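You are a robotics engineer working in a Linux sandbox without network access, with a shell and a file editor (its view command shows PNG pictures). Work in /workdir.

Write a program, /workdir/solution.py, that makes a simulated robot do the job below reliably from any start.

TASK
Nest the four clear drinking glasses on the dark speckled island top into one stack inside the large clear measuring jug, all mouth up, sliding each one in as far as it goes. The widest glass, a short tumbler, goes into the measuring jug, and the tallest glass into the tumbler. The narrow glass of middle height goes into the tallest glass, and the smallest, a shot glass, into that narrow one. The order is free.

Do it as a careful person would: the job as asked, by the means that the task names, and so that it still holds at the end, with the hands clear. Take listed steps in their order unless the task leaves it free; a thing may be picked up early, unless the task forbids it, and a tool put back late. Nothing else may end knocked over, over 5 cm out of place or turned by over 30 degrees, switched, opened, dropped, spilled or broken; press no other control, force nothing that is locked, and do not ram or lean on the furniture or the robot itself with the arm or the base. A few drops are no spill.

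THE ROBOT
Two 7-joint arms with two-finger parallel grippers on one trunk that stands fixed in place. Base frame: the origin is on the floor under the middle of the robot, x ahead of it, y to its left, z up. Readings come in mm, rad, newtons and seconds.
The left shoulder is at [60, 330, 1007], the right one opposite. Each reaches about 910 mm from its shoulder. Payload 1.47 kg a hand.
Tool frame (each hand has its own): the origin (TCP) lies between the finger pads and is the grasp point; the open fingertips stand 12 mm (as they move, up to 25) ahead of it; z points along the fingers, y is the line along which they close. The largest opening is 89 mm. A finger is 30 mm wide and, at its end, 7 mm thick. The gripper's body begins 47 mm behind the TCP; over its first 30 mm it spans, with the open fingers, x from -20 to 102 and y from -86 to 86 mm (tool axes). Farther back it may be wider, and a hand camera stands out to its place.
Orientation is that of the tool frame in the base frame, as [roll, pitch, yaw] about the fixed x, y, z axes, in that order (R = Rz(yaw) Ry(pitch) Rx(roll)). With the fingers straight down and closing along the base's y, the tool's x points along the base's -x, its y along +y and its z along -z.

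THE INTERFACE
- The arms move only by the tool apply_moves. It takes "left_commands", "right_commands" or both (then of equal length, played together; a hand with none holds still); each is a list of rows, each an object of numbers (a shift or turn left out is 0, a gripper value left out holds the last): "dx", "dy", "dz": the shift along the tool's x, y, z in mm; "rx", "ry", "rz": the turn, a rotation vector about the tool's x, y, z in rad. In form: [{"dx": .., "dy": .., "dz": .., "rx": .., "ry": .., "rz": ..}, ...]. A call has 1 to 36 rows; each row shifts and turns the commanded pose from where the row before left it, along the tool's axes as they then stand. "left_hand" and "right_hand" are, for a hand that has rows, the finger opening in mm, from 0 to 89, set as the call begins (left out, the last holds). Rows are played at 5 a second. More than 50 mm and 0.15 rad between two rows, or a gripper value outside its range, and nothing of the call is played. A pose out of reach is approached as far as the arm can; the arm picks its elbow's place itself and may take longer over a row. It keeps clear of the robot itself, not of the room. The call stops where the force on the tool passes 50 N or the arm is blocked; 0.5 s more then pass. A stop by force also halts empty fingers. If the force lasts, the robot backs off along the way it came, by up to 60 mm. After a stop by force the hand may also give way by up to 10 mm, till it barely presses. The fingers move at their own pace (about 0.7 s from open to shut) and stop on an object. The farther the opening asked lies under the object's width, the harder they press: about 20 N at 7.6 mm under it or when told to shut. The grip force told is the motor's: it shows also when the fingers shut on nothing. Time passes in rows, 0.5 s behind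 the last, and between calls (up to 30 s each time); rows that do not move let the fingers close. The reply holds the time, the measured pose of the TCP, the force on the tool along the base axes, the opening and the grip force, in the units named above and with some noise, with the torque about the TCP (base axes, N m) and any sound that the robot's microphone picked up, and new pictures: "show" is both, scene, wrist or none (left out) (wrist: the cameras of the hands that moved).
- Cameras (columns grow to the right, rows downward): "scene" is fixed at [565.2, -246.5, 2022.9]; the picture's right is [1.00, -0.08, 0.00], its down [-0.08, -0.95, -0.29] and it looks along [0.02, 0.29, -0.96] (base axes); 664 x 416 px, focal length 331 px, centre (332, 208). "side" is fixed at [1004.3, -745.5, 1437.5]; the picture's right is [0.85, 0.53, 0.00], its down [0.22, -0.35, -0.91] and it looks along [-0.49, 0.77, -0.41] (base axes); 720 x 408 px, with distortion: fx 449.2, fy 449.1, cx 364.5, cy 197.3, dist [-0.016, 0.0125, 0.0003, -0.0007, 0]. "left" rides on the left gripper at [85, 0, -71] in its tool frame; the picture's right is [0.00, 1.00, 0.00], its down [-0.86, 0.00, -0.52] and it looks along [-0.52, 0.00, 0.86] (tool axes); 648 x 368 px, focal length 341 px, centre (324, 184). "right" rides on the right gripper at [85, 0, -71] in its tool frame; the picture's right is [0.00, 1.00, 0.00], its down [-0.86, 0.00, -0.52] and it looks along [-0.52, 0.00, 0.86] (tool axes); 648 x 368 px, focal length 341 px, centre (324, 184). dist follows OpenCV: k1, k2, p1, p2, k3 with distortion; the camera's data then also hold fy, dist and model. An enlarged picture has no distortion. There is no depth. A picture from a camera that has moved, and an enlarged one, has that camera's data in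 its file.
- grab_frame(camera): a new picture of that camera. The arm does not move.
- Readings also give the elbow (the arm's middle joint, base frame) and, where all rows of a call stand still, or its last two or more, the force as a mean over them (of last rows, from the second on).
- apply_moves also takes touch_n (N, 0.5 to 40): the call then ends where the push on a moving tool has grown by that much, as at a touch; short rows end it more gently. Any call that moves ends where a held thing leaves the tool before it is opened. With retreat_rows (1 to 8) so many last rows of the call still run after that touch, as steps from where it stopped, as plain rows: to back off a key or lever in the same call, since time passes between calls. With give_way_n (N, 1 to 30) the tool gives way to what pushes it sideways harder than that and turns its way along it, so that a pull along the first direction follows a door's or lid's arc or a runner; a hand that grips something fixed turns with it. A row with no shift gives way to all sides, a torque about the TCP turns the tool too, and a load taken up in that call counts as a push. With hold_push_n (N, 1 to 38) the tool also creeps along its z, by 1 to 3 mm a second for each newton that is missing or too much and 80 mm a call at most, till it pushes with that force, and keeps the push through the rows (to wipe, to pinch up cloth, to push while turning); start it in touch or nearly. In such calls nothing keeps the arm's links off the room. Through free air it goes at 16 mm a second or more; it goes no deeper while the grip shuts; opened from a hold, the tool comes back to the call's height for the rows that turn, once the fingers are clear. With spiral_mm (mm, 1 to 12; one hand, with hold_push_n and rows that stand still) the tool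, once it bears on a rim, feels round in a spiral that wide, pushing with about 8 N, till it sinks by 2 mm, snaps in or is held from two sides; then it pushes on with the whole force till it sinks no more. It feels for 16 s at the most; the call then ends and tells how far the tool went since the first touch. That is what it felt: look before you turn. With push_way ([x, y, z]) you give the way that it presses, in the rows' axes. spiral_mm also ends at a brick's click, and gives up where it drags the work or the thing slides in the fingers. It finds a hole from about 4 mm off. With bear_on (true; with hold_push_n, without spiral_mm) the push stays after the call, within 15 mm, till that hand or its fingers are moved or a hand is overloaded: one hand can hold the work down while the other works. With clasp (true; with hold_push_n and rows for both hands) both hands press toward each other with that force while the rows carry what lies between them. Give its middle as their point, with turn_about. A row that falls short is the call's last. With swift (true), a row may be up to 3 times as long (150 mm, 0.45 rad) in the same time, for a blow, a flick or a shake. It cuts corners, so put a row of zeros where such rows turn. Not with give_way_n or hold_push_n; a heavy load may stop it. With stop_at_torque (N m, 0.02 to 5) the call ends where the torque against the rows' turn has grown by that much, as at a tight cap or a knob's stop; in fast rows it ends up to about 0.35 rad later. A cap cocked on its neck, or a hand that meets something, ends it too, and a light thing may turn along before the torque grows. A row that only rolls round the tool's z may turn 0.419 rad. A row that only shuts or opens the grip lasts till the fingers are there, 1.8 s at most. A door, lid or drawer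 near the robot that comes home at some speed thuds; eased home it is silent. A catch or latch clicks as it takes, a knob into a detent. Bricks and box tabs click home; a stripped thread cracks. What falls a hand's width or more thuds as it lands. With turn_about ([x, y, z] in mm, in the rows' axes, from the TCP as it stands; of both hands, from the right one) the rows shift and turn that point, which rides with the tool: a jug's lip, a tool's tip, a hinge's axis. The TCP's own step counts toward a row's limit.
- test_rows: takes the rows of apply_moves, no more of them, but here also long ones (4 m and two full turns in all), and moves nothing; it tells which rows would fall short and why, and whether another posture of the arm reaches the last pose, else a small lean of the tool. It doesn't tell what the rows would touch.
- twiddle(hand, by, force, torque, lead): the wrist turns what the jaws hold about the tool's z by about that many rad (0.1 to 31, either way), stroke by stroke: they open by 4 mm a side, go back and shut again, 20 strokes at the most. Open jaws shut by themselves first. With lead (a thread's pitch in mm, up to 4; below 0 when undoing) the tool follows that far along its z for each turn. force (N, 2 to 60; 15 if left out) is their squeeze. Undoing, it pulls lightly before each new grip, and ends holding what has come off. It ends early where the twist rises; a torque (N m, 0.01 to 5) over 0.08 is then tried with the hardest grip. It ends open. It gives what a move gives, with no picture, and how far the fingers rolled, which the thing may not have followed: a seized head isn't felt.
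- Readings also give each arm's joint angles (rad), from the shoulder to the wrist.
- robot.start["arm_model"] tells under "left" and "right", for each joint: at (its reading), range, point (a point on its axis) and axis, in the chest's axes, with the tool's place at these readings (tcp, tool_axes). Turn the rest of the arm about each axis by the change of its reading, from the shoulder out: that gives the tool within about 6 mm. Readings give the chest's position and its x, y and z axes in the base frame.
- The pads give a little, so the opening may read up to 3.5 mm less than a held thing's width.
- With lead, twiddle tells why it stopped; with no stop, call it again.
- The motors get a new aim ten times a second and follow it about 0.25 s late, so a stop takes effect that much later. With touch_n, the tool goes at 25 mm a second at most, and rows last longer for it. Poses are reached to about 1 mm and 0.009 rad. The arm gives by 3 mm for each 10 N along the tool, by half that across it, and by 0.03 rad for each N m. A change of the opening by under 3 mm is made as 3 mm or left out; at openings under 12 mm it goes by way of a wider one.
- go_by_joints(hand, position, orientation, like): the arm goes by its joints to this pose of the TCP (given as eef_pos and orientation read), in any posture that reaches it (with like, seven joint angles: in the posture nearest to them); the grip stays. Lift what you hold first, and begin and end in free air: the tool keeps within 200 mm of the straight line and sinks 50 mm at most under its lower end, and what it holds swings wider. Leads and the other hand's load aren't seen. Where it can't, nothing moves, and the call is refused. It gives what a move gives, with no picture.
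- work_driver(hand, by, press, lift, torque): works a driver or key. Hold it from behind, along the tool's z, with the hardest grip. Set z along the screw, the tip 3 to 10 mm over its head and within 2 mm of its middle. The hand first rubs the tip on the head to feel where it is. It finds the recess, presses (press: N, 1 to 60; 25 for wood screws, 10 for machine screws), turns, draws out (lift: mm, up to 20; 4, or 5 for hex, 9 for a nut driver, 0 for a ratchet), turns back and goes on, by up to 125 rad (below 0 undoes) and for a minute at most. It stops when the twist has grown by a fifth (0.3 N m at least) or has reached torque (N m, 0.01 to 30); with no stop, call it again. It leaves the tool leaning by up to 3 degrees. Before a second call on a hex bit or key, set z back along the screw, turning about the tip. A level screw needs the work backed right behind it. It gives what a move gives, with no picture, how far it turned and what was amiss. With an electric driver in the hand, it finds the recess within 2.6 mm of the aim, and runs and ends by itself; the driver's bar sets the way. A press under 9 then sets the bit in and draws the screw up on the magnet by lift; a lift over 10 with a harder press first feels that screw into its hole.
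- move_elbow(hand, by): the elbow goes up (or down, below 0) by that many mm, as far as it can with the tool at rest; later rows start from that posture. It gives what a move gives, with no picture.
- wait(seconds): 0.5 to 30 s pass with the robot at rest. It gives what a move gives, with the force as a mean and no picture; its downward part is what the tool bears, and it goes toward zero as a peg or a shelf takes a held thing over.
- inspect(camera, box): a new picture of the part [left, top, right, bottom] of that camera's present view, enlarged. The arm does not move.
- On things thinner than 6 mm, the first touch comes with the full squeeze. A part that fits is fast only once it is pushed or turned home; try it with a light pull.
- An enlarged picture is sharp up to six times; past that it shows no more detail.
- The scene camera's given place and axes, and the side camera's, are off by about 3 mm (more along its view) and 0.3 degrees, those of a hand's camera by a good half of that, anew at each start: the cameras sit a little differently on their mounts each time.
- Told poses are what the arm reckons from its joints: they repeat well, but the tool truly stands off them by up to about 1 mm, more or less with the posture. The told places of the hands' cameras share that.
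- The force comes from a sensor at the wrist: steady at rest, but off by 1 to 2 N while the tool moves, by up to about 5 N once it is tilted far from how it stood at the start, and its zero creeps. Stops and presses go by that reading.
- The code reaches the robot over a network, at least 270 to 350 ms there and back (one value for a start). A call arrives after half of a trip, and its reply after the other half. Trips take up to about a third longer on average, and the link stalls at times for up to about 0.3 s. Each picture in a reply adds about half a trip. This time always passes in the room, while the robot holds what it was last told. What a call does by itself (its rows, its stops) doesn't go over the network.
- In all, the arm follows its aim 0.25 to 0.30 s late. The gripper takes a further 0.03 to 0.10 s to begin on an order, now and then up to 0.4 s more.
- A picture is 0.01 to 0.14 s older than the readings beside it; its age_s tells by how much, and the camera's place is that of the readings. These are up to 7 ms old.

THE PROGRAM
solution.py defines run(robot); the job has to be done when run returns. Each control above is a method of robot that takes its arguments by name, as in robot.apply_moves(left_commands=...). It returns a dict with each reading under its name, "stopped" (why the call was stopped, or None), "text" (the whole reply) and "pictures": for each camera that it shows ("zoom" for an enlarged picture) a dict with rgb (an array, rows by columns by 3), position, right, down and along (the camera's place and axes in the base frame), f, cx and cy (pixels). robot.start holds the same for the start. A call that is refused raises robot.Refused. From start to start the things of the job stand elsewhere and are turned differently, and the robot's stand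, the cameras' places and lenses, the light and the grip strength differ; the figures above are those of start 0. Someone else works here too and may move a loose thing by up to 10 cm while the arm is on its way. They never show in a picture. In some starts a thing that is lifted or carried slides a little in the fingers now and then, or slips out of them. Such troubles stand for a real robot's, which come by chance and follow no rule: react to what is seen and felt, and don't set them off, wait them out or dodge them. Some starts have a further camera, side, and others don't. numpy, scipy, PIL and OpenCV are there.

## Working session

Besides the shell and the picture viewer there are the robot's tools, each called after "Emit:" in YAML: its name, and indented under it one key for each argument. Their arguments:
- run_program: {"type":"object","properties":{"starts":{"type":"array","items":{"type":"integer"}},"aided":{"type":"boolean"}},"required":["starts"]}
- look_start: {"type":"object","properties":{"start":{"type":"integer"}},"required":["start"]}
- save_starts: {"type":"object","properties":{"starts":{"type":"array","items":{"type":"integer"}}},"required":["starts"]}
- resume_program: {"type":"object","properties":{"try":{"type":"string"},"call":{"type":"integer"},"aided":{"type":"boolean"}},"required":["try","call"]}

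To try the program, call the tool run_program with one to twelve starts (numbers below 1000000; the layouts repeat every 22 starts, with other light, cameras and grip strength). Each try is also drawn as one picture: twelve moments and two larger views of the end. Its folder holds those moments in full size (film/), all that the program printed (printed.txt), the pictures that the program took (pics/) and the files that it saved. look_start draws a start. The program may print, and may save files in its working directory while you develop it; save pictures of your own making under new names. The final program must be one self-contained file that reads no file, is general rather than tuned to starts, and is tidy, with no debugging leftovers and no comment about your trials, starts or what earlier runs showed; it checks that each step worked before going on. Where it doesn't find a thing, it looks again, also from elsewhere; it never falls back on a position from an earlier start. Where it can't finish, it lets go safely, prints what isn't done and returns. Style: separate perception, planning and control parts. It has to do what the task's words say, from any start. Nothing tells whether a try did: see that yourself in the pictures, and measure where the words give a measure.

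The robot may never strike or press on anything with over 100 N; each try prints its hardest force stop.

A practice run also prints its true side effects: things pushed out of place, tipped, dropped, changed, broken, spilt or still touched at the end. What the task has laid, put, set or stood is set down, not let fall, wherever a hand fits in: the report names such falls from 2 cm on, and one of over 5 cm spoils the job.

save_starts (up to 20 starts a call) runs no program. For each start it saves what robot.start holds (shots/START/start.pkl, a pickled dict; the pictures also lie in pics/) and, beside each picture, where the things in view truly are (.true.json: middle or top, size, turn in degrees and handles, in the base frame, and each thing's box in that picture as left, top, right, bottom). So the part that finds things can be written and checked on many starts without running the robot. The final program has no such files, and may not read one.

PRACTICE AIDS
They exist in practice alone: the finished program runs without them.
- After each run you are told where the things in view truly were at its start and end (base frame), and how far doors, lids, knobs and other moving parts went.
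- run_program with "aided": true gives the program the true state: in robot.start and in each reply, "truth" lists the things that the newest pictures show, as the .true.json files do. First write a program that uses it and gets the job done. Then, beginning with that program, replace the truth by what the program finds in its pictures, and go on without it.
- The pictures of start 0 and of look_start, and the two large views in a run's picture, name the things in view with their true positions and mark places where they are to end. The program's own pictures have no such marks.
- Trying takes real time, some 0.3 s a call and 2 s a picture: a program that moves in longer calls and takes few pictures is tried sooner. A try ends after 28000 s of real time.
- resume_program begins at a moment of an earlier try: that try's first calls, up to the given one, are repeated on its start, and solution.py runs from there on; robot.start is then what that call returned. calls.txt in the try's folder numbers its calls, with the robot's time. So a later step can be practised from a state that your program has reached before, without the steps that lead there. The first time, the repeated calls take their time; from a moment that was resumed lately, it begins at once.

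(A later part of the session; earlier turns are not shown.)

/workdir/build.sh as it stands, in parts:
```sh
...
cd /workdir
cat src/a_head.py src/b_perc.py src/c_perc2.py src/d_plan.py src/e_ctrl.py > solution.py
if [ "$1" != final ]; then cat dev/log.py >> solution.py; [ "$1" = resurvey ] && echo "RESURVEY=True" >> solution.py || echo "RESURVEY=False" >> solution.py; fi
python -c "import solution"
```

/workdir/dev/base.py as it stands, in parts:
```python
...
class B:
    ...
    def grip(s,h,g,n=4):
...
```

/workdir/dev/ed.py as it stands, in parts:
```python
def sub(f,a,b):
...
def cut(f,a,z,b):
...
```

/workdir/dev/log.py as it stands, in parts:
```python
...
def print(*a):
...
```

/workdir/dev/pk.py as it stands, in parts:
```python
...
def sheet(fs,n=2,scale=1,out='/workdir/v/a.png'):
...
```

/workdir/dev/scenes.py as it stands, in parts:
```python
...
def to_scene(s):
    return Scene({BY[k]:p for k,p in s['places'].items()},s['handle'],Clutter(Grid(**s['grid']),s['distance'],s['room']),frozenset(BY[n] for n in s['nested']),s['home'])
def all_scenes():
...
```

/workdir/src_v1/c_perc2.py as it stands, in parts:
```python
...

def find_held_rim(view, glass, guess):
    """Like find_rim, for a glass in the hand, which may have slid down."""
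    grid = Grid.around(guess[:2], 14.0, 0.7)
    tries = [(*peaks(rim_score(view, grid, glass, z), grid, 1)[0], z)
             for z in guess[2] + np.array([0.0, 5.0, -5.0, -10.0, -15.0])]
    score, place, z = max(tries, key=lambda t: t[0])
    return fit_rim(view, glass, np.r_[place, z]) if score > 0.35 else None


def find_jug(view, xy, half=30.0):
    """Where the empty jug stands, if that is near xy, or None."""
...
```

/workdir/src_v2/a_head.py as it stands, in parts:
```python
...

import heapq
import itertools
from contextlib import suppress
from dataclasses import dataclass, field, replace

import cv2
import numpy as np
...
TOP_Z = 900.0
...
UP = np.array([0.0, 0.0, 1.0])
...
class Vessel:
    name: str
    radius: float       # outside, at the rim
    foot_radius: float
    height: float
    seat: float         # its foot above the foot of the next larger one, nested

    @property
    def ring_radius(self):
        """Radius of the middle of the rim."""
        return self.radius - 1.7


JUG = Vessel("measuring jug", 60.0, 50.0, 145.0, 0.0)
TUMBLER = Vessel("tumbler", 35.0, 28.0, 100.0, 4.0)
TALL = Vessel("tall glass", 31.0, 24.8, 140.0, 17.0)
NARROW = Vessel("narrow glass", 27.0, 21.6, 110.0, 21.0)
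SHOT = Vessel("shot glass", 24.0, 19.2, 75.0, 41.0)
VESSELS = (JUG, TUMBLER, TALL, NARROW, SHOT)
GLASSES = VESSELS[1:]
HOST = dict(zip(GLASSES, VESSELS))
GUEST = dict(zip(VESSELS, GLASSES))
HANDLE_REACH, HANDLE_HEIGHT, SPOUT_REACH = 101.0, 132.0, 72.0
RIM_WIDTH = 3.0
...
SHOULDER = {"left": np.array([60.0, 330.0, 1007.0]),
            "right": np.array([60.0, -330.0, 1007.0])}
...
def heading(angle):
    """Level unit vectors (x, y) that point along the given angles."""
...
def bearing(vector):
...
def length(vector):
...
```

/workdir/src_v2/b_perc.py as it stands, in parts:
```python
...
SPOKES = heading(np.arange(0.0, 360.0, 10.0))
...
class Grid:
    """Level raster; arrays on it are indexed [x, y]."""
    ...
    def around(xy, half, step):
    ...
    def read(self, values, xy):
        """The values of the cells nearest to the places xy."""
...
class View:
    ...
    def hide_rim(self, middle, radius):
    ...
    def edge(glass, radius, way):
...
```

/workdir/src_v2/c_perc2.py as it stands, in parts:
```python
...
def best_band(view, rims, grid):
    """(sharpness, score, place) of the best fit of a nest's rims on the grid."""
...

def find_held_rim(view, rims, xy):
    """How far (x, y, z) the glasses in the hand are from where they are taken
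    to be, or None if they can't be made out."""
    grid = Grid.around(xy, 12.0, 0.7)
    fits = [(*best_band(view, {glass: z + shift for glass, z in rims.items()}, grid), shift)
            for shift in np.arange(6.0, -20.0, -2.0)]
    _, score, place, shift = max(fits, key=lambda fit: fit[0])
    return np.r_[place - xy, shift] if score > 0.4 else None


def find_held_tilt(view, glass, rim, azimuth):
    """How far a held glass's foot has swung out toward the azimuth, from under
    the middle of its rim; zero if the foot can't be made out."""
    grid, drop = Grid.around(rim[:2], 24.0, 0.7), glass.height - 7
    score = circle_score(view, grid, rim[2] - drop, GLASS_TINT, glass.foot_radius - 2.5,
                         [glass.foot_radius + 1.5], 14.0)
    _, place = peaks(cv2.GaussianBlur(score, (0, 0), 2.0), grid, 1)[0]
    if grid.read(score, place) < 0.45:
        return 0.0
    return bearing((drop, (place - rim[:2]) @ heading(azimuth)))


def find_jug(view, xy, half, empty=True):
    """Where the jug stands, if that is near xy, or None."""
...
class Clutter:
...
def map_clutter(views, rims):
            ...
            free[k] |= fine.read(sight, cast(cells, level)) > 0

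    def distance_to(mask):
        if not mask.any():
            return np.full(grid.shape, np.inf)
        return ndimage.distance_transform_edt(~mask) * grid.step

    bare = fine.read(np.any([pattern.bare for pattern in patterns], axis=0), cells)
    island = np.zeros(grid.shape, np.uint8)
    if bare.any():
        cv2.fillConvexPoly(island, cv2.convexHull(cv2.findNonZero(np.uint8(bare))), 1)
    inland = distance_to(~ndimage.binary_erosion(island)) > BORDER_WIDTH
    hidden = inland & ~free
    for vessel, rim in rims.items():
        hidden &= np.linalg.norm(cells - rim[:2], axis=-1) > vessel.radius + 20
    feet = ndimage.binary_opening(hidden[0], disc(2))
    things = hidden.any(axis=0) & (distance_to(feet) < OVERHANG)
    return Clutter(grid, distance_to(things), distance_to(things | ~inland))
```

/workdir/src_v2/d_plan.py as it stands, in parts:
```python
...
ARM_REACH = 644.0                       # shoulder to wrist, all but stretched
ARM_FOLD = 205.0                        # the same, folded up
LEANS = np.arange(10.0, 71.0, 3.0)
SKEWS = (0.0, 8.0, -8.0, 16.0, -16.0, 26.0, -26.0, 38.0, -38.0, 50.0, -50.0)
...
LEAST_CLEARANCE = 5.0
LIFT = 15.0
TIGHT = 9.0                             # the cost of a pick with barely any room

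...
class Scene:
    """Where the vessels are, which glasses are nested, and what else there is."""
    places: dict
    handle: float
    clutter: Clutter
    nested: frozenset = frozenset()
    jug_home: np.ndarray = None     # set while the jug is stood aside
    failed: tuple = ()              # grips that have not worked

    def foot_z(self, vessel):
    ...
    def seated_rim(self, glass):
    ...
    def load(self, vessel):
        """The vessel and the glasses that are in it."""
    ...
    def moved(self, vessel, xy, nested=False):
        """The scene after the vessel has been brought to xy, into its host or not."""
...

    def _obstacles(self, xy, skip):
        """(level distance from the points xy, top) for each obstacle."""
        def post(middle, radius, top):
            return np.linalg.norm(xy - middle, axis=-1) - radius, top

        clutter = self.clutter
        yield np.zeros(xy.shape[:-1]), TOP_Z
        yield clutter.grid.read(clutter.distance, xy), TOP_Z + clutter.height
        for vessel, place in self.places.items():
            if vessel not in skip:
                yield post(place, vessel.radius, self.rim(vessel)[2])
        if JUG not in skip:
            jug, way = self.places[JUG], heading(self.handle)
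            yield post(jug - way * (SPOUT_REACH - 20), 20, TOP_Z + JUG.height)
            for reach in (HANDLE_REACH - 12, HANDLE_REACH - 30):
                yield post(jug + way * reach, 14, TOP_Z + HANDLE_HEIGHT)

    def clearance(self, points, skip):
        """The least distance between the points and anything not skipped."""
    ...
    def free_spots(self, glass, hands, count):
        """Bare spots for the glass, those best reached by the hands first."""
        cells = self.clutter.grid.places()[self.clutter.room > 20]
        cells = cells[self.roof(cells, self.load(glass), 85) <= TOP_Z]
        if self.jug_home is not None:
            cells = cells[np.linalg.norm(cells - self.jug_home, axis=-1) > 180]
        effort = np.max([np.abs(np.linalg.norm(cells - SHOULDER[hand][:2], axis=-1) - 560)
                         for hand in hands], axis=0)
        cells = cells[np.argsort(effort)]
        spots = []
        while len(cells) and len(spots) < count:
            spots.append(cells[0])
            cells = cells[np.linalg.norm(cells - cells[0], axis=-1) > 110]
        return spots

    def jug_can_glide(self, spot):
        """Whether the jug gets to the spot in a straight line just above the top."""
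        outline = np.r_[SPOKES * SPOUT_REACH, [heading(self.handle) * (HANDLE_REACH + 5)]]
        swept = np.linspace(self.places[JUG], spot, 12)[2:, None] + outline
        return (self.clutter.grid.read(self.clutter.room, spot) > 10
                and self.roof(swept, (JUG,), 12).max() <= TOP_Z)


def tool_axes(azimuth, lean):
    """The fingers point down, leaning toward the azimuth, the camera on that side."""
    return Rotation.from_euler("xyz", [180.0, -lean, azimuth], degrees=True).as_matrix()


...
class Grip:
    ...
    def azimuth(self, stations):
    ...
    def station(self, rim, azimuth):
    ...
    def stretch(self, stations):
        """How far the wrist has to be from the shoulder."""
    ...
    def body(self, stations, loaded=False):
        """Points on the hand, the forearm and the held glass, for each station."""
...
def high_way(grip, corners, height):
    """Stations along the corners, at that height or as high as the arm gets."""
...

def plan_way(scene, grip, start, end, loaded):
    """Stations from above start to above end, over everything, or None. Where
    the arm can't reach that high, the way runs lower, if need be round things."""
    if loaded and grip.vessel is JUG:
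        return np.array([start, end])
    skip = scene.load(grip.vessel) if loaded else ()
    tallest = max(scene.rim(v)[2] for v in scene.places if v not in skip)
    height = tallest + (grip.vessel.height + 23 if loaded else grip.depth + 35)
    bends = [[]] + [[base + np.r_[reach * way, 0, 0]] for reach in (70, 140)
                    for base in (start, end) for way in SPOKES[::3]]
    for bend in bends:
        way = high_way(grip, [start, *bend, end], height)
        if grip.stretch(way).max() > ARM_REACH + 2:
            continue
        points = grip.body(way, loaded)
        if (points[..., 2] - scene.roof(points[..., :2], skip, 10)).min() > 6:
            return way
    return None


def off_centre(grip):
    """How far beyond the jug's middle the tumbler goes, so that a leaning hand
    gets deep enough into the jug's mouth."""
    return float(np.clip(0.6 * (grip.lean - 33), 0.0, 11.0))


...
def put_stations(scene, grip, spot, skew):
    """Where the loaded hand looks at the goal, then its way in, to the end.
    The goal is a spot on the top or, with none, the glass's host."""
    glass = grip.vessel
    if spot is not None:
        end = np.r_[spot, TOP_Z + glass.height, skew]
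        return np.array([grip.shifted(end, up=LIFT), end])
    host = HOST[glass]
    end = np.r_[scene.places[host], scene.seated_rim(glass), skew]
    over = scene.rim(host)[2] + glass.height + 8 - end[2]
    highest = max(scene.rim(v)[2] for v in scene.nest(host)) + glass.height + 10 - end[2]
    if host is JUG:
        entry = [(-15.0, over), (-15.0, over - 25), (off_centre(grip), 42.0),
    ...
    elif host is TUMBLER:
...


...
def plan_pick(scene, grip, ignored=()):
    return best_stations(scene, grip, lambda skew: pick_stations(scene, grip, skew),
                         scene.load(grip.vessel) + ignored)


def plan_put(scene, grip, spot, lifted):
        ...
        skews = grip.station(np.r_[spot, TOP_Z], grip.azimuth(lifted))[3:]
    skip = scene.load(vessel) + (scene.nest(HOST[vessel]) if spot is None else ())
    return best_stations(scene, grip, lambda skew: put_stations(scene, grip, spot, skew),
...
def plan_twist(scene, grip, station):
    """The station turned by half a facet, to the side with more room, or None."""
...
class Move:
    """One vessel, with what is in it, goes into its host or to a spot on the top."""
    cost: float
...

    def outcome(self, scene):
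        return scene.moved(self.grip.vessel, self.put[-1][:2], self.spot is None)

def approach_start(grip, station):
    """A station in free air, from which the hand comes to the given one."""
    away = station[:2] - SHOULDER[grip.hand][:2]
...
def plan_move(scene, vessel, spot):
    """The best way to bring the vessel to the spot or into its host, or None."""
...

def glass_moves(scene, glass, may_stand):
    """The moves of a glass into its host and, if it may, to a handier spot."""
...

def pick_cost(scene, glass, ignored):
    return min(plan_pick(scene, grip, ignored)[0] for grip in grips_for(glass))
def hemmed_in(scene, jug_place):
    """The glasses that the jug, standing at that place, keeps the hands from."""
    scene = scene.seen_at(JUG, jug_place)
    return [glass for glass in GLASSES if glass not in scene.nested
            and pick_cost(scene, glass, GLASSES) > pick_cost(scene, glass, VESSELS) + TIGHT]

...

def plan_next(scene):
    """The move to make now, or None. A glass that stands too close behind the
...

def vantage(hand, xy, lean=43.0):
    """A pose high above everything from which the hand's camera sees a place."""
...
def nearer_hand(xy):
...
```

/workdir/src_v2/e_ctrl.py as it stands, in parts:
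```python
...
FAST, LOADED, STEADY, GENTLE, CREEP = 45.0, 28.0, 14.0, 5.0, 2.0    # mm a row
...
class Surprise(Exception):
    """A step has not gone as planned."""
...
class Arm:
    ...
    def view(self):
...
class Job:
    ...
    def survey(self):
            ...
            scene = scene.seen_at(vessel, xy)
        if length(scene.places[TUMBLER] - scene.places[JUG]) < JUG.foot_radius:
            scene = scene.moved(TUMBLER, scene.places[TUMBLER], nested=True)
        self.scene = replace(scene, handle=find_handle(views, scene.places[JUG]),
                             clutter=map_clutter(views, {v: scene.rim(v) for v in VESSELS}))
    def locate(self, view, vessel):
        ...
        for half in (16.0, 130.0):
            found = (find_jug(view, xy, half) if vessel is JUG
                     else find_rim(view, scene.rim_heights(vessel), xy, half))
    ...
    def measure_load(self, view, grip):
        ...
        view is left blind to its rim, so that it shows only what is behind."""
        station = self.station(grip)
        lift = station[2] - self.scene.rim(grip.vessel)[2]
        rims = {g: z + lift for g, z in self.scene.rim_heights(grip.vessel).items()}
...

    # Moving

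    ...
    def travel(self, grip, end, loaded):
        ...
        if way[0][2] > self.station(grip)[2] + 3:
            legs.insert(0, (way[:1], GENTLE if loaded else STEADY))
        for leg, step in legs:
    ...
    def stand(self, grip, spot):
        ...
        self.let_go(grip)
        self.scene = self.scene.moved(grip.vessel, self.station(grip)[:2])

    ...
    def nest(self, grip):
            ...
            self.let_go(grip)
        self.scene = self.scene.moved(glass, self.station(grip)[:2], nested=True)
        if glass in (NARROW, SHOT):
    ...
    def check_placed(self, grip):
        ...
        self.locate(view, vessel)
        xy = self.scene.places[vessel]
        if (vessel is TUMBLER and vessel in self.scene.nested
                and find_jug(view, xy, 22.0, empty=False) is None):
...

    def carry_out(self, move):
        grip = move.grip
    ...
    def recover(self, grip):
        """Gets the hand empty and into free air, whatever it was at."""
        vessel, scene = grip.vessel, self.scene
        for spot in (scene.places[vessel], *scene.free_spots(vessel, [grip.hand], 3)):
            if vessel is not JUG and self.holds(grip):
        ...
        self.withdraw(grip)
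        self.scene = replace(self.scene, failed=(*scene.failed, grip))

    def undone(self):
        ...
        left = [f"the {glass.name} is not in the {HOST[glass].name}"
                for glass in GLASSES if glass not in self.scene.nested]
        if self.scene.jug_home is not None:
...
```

View /workdir/v/a.png

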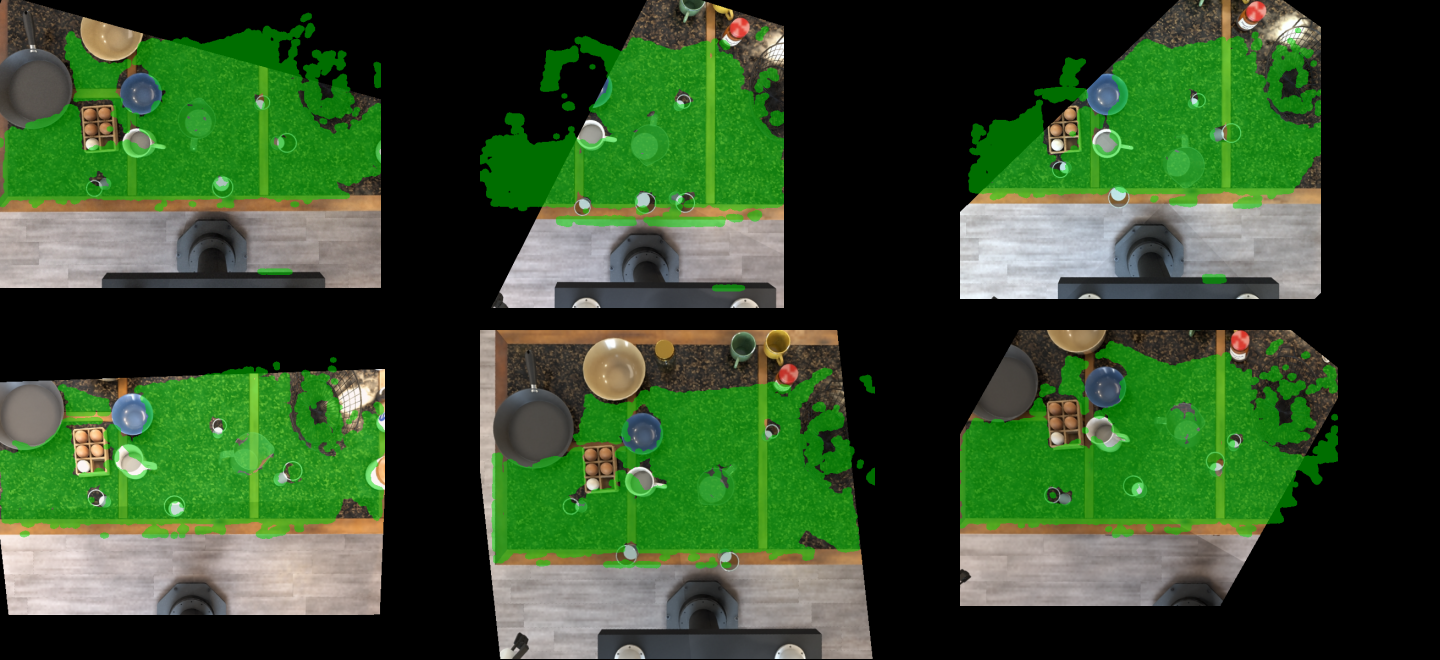

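```bash
cd /workdir && cat > dev/e8.py <<'E'
exec(open('dev/ed.py').read())
A,B,C,D,E='a_head.py','b_perc.py','c_perc2.py','d_plan.py','e_ctrl.py'
sub(A,"import heapq\n","")
sub(A,"from dataclasses import dataclass, field, replace\n","from dataclasses import dataclass, field, replace\nfrom functools import partial\n")
sub(A,"# its foot above the foot of the next larger one, nested","# its foot above the top, in the finished stack")
sub(A,"140.0, 17.0)","140.0, 21.0)");sub(A,"110.0, 21.0)","110.0, 42.0)");sub(A,"75.0, 41.0)","75.0, 83.0)")
sub(A,"GUEST = dict(zip(VESSELS, GLASSES))\n","")
cut(C,"    island = np.zeros(grid.shape, np.uint8)\n","    inland =","""    patches, _ = ndimage.label(distance_to(bare) < 40)
    island = np.zeros(grid.shape, np.uint8)
    if bare.any():
        bare &= patches == np.bincount(patches[bare]).argmax()
        cv2.fillConvexPoly(island, cv2.convexHull(cv2.findNonZero(np.uint8(bare))), 1)
""")
sub(D,"LEANS = np.arange(10.0, 71.0, 3.0)","""FILL_REACH = 860.0                      # shoulder to a jug that can still be filled
JUG_NUDGE = 30.0                        # how much nearer a farther jug is stood
JUG_PLAY = 24.0                         # of the stack in the jug, at the most
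LEANS = np.arange(10.0, 80.0, 3.0)""")
cut(D,'''    """Where the vessels are, which''',"    def _obstacles",'''    """Where the vessels are, which glasses are in the jug, and what else there is."""
    places: dict
    handle: float
    clutter: Clutter
    stack: tuple = ()
    jug_home: np.ndarray = None     # set while the jug is not where it is to end
    failed: tuple = ()              # grips that have not worked

    @property
    def loose(self):
        return GLASSES[len(self.stack):]

    def rim(self, vessel):
        seat = vessel.seat if vessel in self.stack else 0.0
        return np.r_[self.places[vessel], TOP_Z + seat + vessel.height]

    def nest(self, vessel):
        """The vessel and all that are nested with it."""
        return (vessel,) if vessel in self.loose else (JUG, *self.stack)

    def rim_heights(self, vessel):
        return {g: self.rim(g)[2] for g in self.nest(vessel) if g is not JUG}

    def visible_nests(self):
        """{vessel: rim heights} for the stack or the empty jug, and each loose glass."""
        first = TUMBLER if self.stack else JUG
        return {vessel: self.rim_heights(vessel) for vessel in (first, *self.loose)}

    def seen_at(self, vessel, xy):
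        """The scene with the vessel at xy, and all shifted that has to go along."""
        slid = vessel in self.stack and length(xy - self.places[JUG]) < JUG_PLAY
        shift = xy - self.places[vessel]
        places = {**self.places, **{v: self.places[v] + shift
                                    for v in (self.stack if slid else self.nest(vessel))}}
        aside = self.jug_home is not None and length(places[JUG] - self.jug_home) > 14
        return replace(self, places=places, jug_home=self.jug_home if aside else None)

    def stacked(self, xy):
        """The scene with the next glass in the jug, at xy."""
        stack = (*self.stack, self.loose[0])
        return replace(self, stack=stack, places={**self.places, **dict.fromkeys(stack, xy)})

''')
sub(D,"self.roof(cells, self.load(glass), 85)","self.roof(cells, (glass,), 85)")
cut(D,"    def jug_can_glide","\n\ndef tool_axes",'''    def jug_sweep(self, spot):
        """The places that the jug passes over on a straight way to the spot."""
        outline = np.r_[SPOKES * SPOUT_REACH, [heading(self.handle) * (HANDLE_REACH + 5)]]
        return np.linspace(self.places[JUG], spot, 12)[2:, None] + outline

    def jug_can_glide(self, spot):
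        return (self.clutter.grid.read(self.clutter.room, spot) > 10
                and self.roof(self.jug_sweep(spot), self.nest(JUG), 12).max() <= TOP_Z)
''')
cut(D,"def plan_way(","def off_centre",'''def headroom(scene, grip, way, loaded, margin):
    """How far the hand and its load are above everything, at each station."""
    points = grip.body(way, loaded)
    roof = scene.roof(points[..., :2], (grip.vessel,) if loaded else (), margin)
    return (points[..., 2] - roof).min(axis=1)


def free_ways(scene, grip, start, end, loaded):
    """Ways from above start to above end, over everything. Where the arm can't
    reach that high, they run lower, if need be round things."""
    tallest = max(scene.rim(vessel)[2] for vessel in VESSELS)
    height = tallest + (grip.vessel.height + 23 if loaded else grip.depth + 35)
    bends = [[]] + [[base + np.r_[reach * way, 0, 0]] for reach in (70, 140, 220)
                    for base in (start, end) for way in SPOKES[::3]]
    for bend in bends:
        way = high_way(grip, [start, *bend, end], height)
        if (grip.stretch(way).max() <= ARM_REACH + 2
                and headroom(scene, grip, way, loaded, 10).min() > 6):
            yield way


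def steps(points):
    return np.linalg.norm(np.diff(points, axis=0, prepend=points[:1]), axis=1)


def lowered(scene, grip, way, ends):
    """A loaded way, brought down as far as things and the heights of its two ends
    allow, so that a glass that slips has not far to fall. It rises only once."""
    run = np.cumsum(steps(way[:, :2]))
    margin = np.minimum(5 + 0.4 * np.minimum(run, run[-1] - run), LOW_MARGIN)[:, None]
    need = np.maximum(way[:, 2] - headroom(scene, grip, way, True, margin) + 16,
                      TOP_Z + grip.vessel.height + grip.lift)
    need[[0, -1]] = np.maximum(need[[0, -1]], ends)
    need = np.max(need - 4 * np.abs(run[:, None] - run), axis=1)
    need = np.minimum(np.maximum.accumulate(need), np.maximum.accumulate(need[::-1])[::-1])
    return np.c_[way[:, :2], np.minimum(need, way[:, 2]), way[:, 3]]


def exposure(scene, grip, way):
    """A loaded way's length, with the parts counting much more on which the glass
    is high up or near the island's edge."""
    high = np.clip((way[:, 2] - TOP_Z - grip.vessel.height - 40) / 50, 0.0, 1.0)
    outside = scene.clutter.grid.read(scene.clutter.room, way[:, :2]) <= 0
    return np.sum(steps(way[:, :3]) * (1 + 4 * np.maximum(high, outside)))


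def plan_way(scene, grip, start, end, loaded):
    """The stations of the best way from above start to above end, or None."""
    ways = free_ways(scene, grip, start, end, loaded)
    if not loaded:
        return next(ways, None)
    if grip.vessel is JUG:
        return np.array([start, end])
    ways = (lowered(scene, grip, way, (start[2], end[2])) for way in ways)
    return min((way for way in ways if grip.stretch(way).min() > ARM_FOLD - 10),
               key=lambda way: exposure(scene, grip, np.r_[[start], way, [end]]), default=None)


''')
sub(D,"LIFT = 15.0\n","LOW_MARGIN = 32.0                       # kept from things when carrying past them\nLIFT = 15.0\n")
sub(D,"scene.seated_rim(glass), skew]","TOP_Z + glass.seat + glass.height, skew]")
sub(D,"scene.load(grip.vessel) + ignored","scene.nest(grip.vessel) + ignored")
sub(D,"scene.load(vessel) + (scene.nest(HOST[vessel]) if","scene.nest(vessel) + (scene.nest(JUG) if")
cut(D,"    def outcome(self","\ndef approach_start","")
sub(D,'"""One vessel, with what is in it, goes into its host or to a spot on the top."""','"""A vessel goes to a spot on the top or, with none, into its host."""')
cut(D,"def glass_moves","def pick_cost",'''def stand_moves(scene, glass):
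    """The moves of a glass to spots where both hands reach it."""
    spots = scene.free_spots(glass, SHOULDER, 4)
    return list(filter(None, (plan_move(scene, glass, spot) for spot in spots)))


def plan_fetch(scene, glass):
    return min(stand_moves(scene, glass), default=None)


def first_step(scene, plan, detours):
    """The first move toward the one that `plan` gives, or None, if so many times
    a glass is stood elsewhere before it; its cost is that of them all."""
    if not detours:
        return plan(scene)
    options = []
    for glass in scene.loose:
        for move in stand_moves(scene, glass):
            rest = first_step(scene.seen_at(glass, move.spot), plan, detours - 1)
            if rest:
                options.append(replace(move, cost=move.cost + rest.cost))
                break
    return min(options, default=None)


''')
sub(D,'''    return [glass for glass in GLASSES if glass not in scene.nested
            and pick_cost''','''    return [glass for glass in scene.loose
            if pick_cost''')
cut(D,"def plan_next","def vantage",'''def nearer_jug_home(scene):
    """A place a little nearer for a jug too far off to be filled, or None."""
    jug = scene.places[JUG]
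    inward = SHOULDER[nearer_hand(jug)][:2] - jug
    spot = jug + JUG_NUDGE * heading(bearing(inward))
    return spot if length(inward) > FILL_REACH and scene.jug_can_glide(spot) else None


def aims(scene):
    """Planners for what is to be done next, the most pressing first. A glass too
    close behind the jug is fetched while the jug can still be stood aside."""
    if scene.jug_home is not None:
        hemmed, sweep = hemmed_in(scene, scene.jug_home), scene.jug_sweep(scene.jug_home)
        for glass in scene.loose:
            gap = np.linalg.norm(sweep - scene.places[glass], axis=-1).min()
            if glass in hemmed or gap < glass.radius:
                yield partial(plan_fetch, glass=glass)
        yield partial(plan_move, vessel=JUG, spot=scene.jug_home)
        return
    if TALL in scene.loose:
        for glass in hemmed_in(scene, scene.places[JUG]):
            yield partial(plan_jug_aside, glass=glass)
    yield partial(plan_move, vessel=scene.loose[0], spot=None)


def plan_next(scene):
    """The move to make now, or None."""
    moves = (first_step(scene, plan, detours) for plan in aims(scene) for detours in range(3))
    return next(filter(None, moves), None)


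''')
E
python dev/e8.py && sed -i "s/frozenset(BY\[n\] for n in s\['nested'\])/GLASSES[:len(s['nested'])]/" dev/scenes.py && python dev/scenes.py make && cat > dev/p1.py <<'E'
exec(open('/workdir/dev/scenes.py').read())
def sim(scene,poke=None,ways=None):
    out=[];scene=replace(scene,jug_home=nearer_jug_home(scene))
    for i in range(14):
        if not scene.loose and scene.jug_home is None:return True,out
        m=plan_next(scene)
        if m and poke and poke[0]==i:
            scene=poke[1](scene,m.grip.vessel);out.append('POKE %s %s'%(m.grip.vessel.name[:4],scene.places[m.grip.vessel].astype(int)));m=plan_next(scene)
        if m is None:break
        g=m.grip;w=np.r_[[m.pick[2]],plan_way(scene,g,m.pick[2],m.put[0],True),[m.put[0]]]
        hi=w[:,2]-900-g.vessel.height>50;ds=steps(w[:,:3])
        if ways is not None:ways.append((g,w,hi))
        out.append('%s:%s%s L%d c%d lo%d hi%d'%(g.hand[0],g.vessel.name[:4],'' if m.spot is None else '*',g.lean,scene.clearance(g.body(m.pick),scene.nest(g.vessel)),ds[~hi].sum(),ds[hi].sum()))
        if g.vessel is JUG and scene.jug_home is None:scene=replace(scene,jug_home=scene.places[JUG])
        scene=scene.stacked(m.put[-1][:2]) if m.spot is None else scene.seen_at(g.vessel,m.spot)
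        if m.spot is None and g.vessel in(NARROW,SHOT) and plan_twist(scene,g,np.r_[m.put[-1][:2],1091,m.put[-1][3]]) is None:out.append('NOTWIST')
    return False,out
if sys.argv[1]=='all':
  ims=[]
  for k,s in all_scenes().items():
    t=time.time();ws=[];ok,o=sim(s,None,ws);print(k,ok,'|'.join(o),'%.0fs'%(time.time()-t))
    g=s.clutter.grid
    im=np.zeros((*g.shape,3),np.uint8);im[s.clutter.room>0]=(70,70,70);im[s.clutter.distance==0]=(0,0,160)
    im=cv2.resize(im,None,fx=2,fy=2,interpolation=cv2.INTER_NEAREST)
    px=lambda p:tuple(int(x) for x in ((np.array(p[:2])-g.origin)/3)[::-1])
    for v in VESSELS:cv2.circle(im,px(s.places[v]),int(v.radius/3),(255,255,255),1)
    cv2.line(im,px(s.places[JUG]),px(s.places[JUG]+100*heading(s.handle)),(255,255,255))
    for _,w,hi in ws:
        for a,b,h in zip(w,w[1:],hi[1:]):cv2.line(im,px(a),px(b),(0,255,255) if h else (0,220,0),1)
    im=im[::-1,::-1][90:-90,95:-95];o=np.zeros((220,330,3),np.uint8)
    im=im[:220,:330];o[:im.shape[0],:im.shape[1]]=im;cv2.putText(o,str(k),(3,15),0,.5,(255,255,255));ims.append(o)
  sheet(ims,5)
E
time python dev/p1.py all
```

```text
[0, 1, 2, 3, 4, 5, 6, 7, 8, 9, 10, 11, 12, 13, 14, 15, 16, 17, 18, 19, 20, 21]
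0 True l:meas* L61 c47 lo26 hi0|l:tumb L55 c85 lo208 hi206|l:tall L64 c104 lo440 hi201|l:narr L67 c93 lo320 hi202|r:shot* L61 c35 lo373 hi0|l:shot L64 c59 lo174 hi215 6s
1 True l:tumb L40 c87 lo58 hi235|r:tall L58 c119 lo154 hi203|l:narr L49 c84 lo267 hi232|r:shot L58 c59 lo163 hi214 3s
2 True l:tumb L37 c87 lo70 hi209|r:tall L52 c92 lo200 hi201|l:narr L46 c64 lo382 hi215|r:shot L52 c44 lo34 hi210 3s
3 True l:tumb L13 c52 lo137 hi216|r:tall L19 c122 lo135 hi212|l:narr L22 c56 lo356 hi206|r:shot L16 c21 lo26 hi257 4s
4 True r:tumb L55 c85 lo209 hi206|r:tall L67 c116 lo265 hi201|l:narr L73 c64 lo547 hi220|r:shot L67 c58 lo46 hi214 4s
5 True r:meas* L40 c27 lo152 hi0|r:shot* L55 c32 lo307 hi0|r:meas* L40 c33 lo147 hi0|r:tumb L31 c60 lo150 hi245|r:tall L37 c33 lo11 hi207|r:narr L55 c46 lo398 hi239|r:shot L34 c61 lo138 hi192 11s
6 True l:tumb L28 c38 lo35 hi213|l:tall L31 c104 lo81 hi210|l:narr L34 c96 lo151 hi215|r:shot L67 c30 lo199 hi228 3s
7 True l:meas* L31 c66 lo67 hi0|r:shot* L67 c13 lo132 hi342|l:meas* L31 c31 lo72 hi0|l:tumb L37 c87 lo209 hi218|l:tall L43 c91 lo103 hi200|l:narr L43 c30 lo364 hi227|l:shot L40 c60 lo168 hi199 15s
8 True l:tumb L58 c33 lo46 hi200|r:tall L64 c119 lo163 hi201|l:narr L70 c78 lo546 hi215|r:shot L64 c58 lo131 hi209 4s
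9 True r:meas* L19 c119 lo110 hi0|r:shot* L55 c25 lo516 hi123|r:meas* L22 c69 lo109 hi0|r:tumb L22 c60 lo196 hi259|r:tall L28 c122 lo139 hi199|r:narr L49 c95 lo445 hi228|r:shot L25 c61 lo135 hi205 15s
10 True l:tumb L25 c88 lo101 hi219|r:tall L28 c45 lo173 hi213|l:narr L31 c43 lo298 hi204|r:shot L61 c29 lo307 hi229 3s
11 True l:tumb L13 c41 lo23 hi196|r:tall L19 c113 lo239 hi202|l:narr L19 c76 lo173 hi203|r:shot L31 c31 lo261 hi215 3s
12 True l:tumb L34 c87 lo128 hi229|l:tall L40 c121 lo328 hi224|l:narr L43 c96 lo323 hi215|r:shot L49 c60 lo220 hi203 3s
13 True l:tumb L37 c40 lo80 hi202|l:tall L43 c74 lo39 hi213|l:narr L46 c95 lo216 hi196|r:shot L55 c59 lo220 hi200 3s
14 True r:tumb L10 c53 lo34 hi258|r:tall L10 c84 lo263 hi190|r:narr L28 c21 lo546 hi195|r:shot L10 c29 lo105 hi193 4s
15 True r:tumb L49 c86 lo169 hi197|r:tall L58 c70 lo23 hi201|r:narr L64 c94 lo403 hi216|r:shot L58 c57 lo103 hi212 3s
16 True l:tumb L28 c56 lo96 hi195|l:tall L37 c121 lo405 hi190|l:narr L34 c36 lo79 hi203|r:shot L37 c25 lo29 hi221 3s
17 True r:tumb L37 c16 lo183 hi207|r:tall L46 c120 lo151 hi198|l:narr L70 c78 lo582 hi203|r:shot L46 c60 lo45 hi201 4s
18 True l:tumb L34 c53 lo159 hi196|l:tall L40 c121 lo390 hi190|l:narr L43 c96 lo477 hi202|r:shot L52 c43 lo155 hi213 4s
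19 True r:tumb L28 c87 lo57 hi217|r:tall L34 c121 lo186 hi201|l:narr L43 c83 lo393 hi202|r:shot L55 c29 lo45 hi286 3s
20 True r:tumb L19 c27 lo201 hi263|r:tall L25 c66 lo77 hi201|r:narr L28 c42 lo266 hi214|r:shot L49 c22 lo30 hi305 3s
21 True r:tumb L31 c82 lo58 hi219|r:tall L34 c67 lo46 hi191|l:narr L49 c95 lo368 hi205|r:shot L52 c25 lo11 hi306 3s
real	1m48.954s
user	1m48.670s
sys	0m0.344s
```

View /workdir/v/a.png

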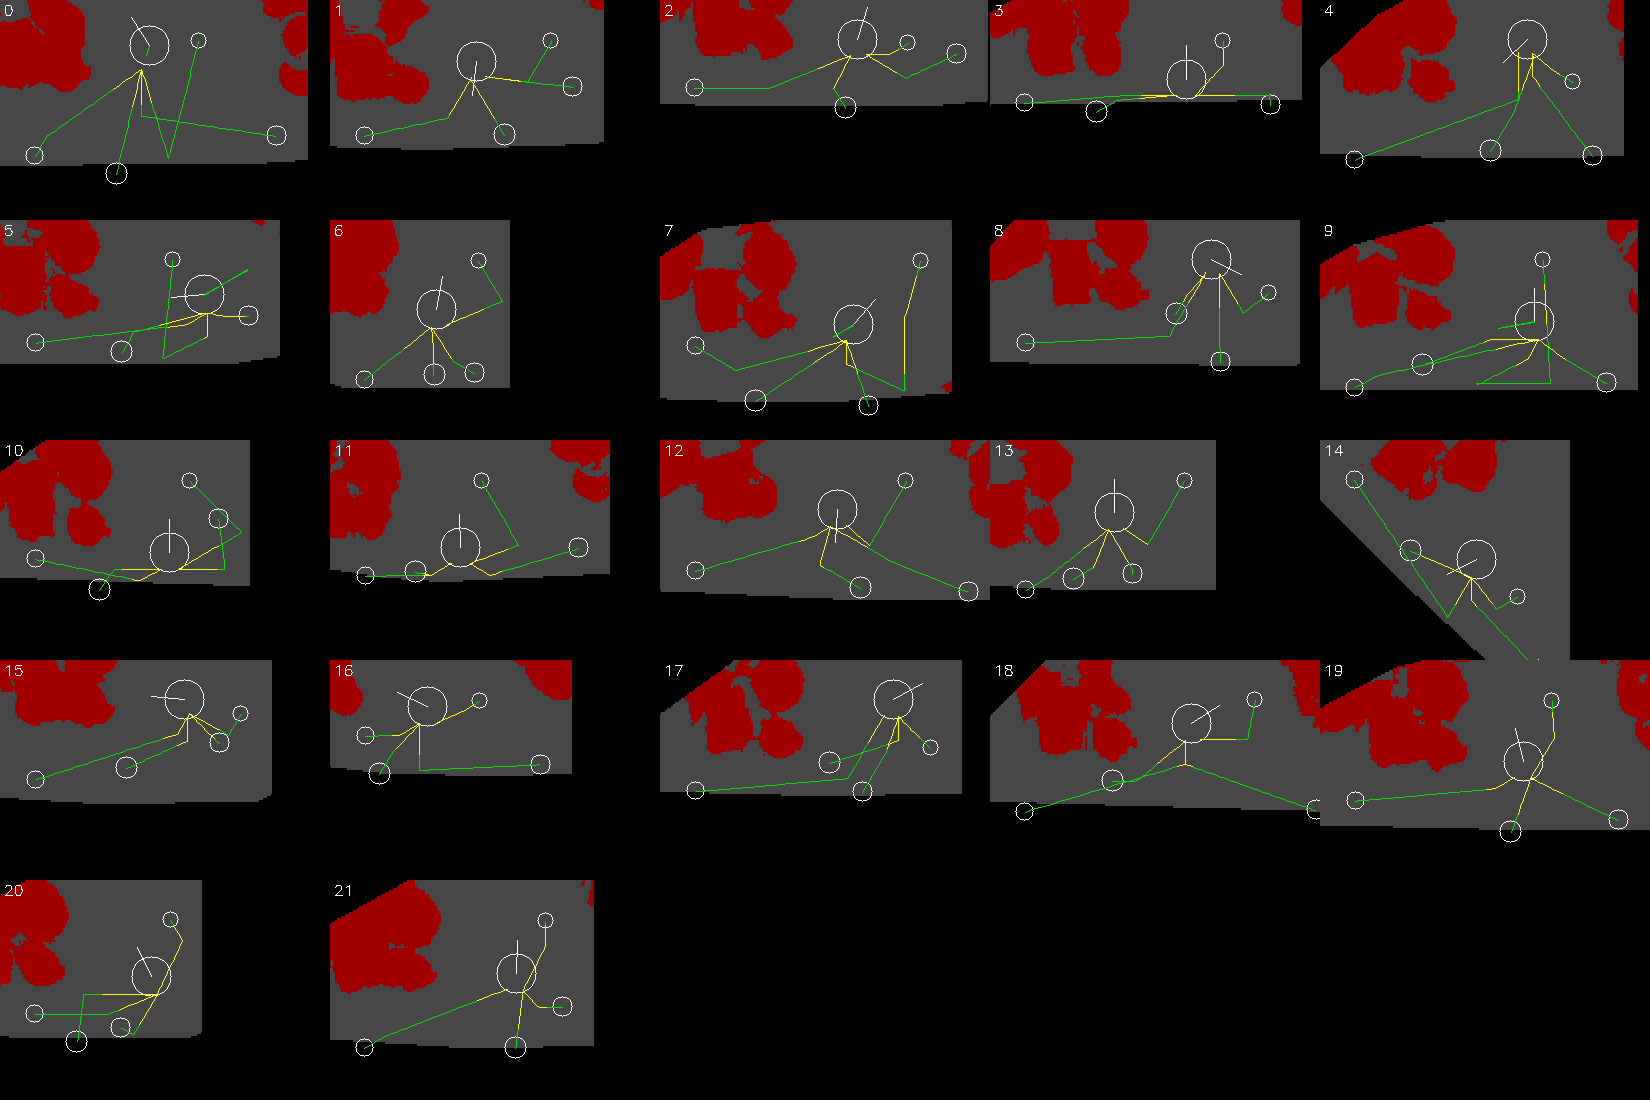

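```bash
cd /workdir && cat > dev/e9.py <<'E'
exec(open('dev/ed.py').read())
A,B,C,D,E='a_head.py','b_perc.py','c_perc2.py','d_plan.py','e_ctrl.py'
sub(E,'''        if length(scene.places[TUMBLER] - scene.places[JUG]) < JUG.foot_radius:
            scene = scene.moved(TUMBLER, scene.places[TUMBLER], nested=True)
''','''        if not scene.stack and length(scene.places[TUMBLER] - scene.places[JUG]) < 50:
            scene = scene.stacked(scene.places[TUMBLER])
''')
cut(E,'''        station = self.station(grip)
        lift = station[2] - self.scene.rim''',"    # Moving",'''        glass, station = grip.vessel, self.station(grip)
        rim = None if glass is JUG else find_held_rim(view, glass, station[:3])
        if rim is None:
            return np.zeros(3), 0.0
        tilt = find_held_tilt(view, glass, rim, grip.azimuth(station))
        view.hide_rim(rim - UP, glass.ring_radius)
        return rim - station[:3], tilt

''')
cut(C,"def find_held_rim","def find_held_tilt",'''def find_held_rim(view, glass, guess):
    """The middle of the rim of the glass in the hand, or None if it isn't made out."""
    grid = Grid.around(guess[:2], 12.0, 0.7)
    fits = [(*best_band(view, {glass: z}, grid), z)
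            for z in guess[2] + np.arange(6.0, -20.0, -2.0)]
    _, score, place, z = max(fits, key=lambda fit: fit[0])
    return np.r_[place, z] if score > 0.4 else None


''')
sub(E,"GENTLE if loaded else STEADY))","STEADY))")
sub(E,"self.scene.moved(grip.vessel, self.station(grip)[:2])","self.scene.seen_at(grip.vessel, self.station(grip)[:2])")
sub(E,"self.scene.moved(glass, self.station(grip)[:2], nested=True)","self.scene.stacked(self.station(grip)[:2])")
cut(E,'''        xy = self.scene.places[vessel]
        if (vessel is TUMBLER and''',"    def carry_out",'''        if self.scene.stack == (vessel,):
            jug = find_jug(view, self.scene.places[vessel], JUG_PLAY, empty=False)
            if jug is None:
                raise Surprise("the jug is not seen round the tumbler")

''')
sub(E,'''        vessel, scene = grip.vessel, self.scene
        for spot in''','''        vessel = grip.vessel
        scene = self.scene = replace(
            self.scene, failed=(*self.scene.failed, grip),
            stack=tuple(glass for glass in self.scene.stack if glass is not vessel))
        for spot in''')
sub(E,'''        self.scene = replace(self.scene, failed=(*scene.failed, grip))
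''','')
sub(E,"for glass in GLASSES if glass not in self.scene.nested]","for glass in self.scene.loose]")
sub(E,"find_jug(view, xy, half) if vessel is JUG","find_jug(view, xy, half, not scene.stack) if vessel is JUG")
s=open('dev/log.py').read().replace('scene.load(','scene.nest(').replace('.nested]','.stack]');open('dev/log.py','w').write(s)
E
python dev/e9.py && ./build.sh dev && grep -n "nested\|\.load(\|\.moved(" src/*.py
```

```text
src/d_plan.py:42:        """The vessel and all that are nested with it."""
```

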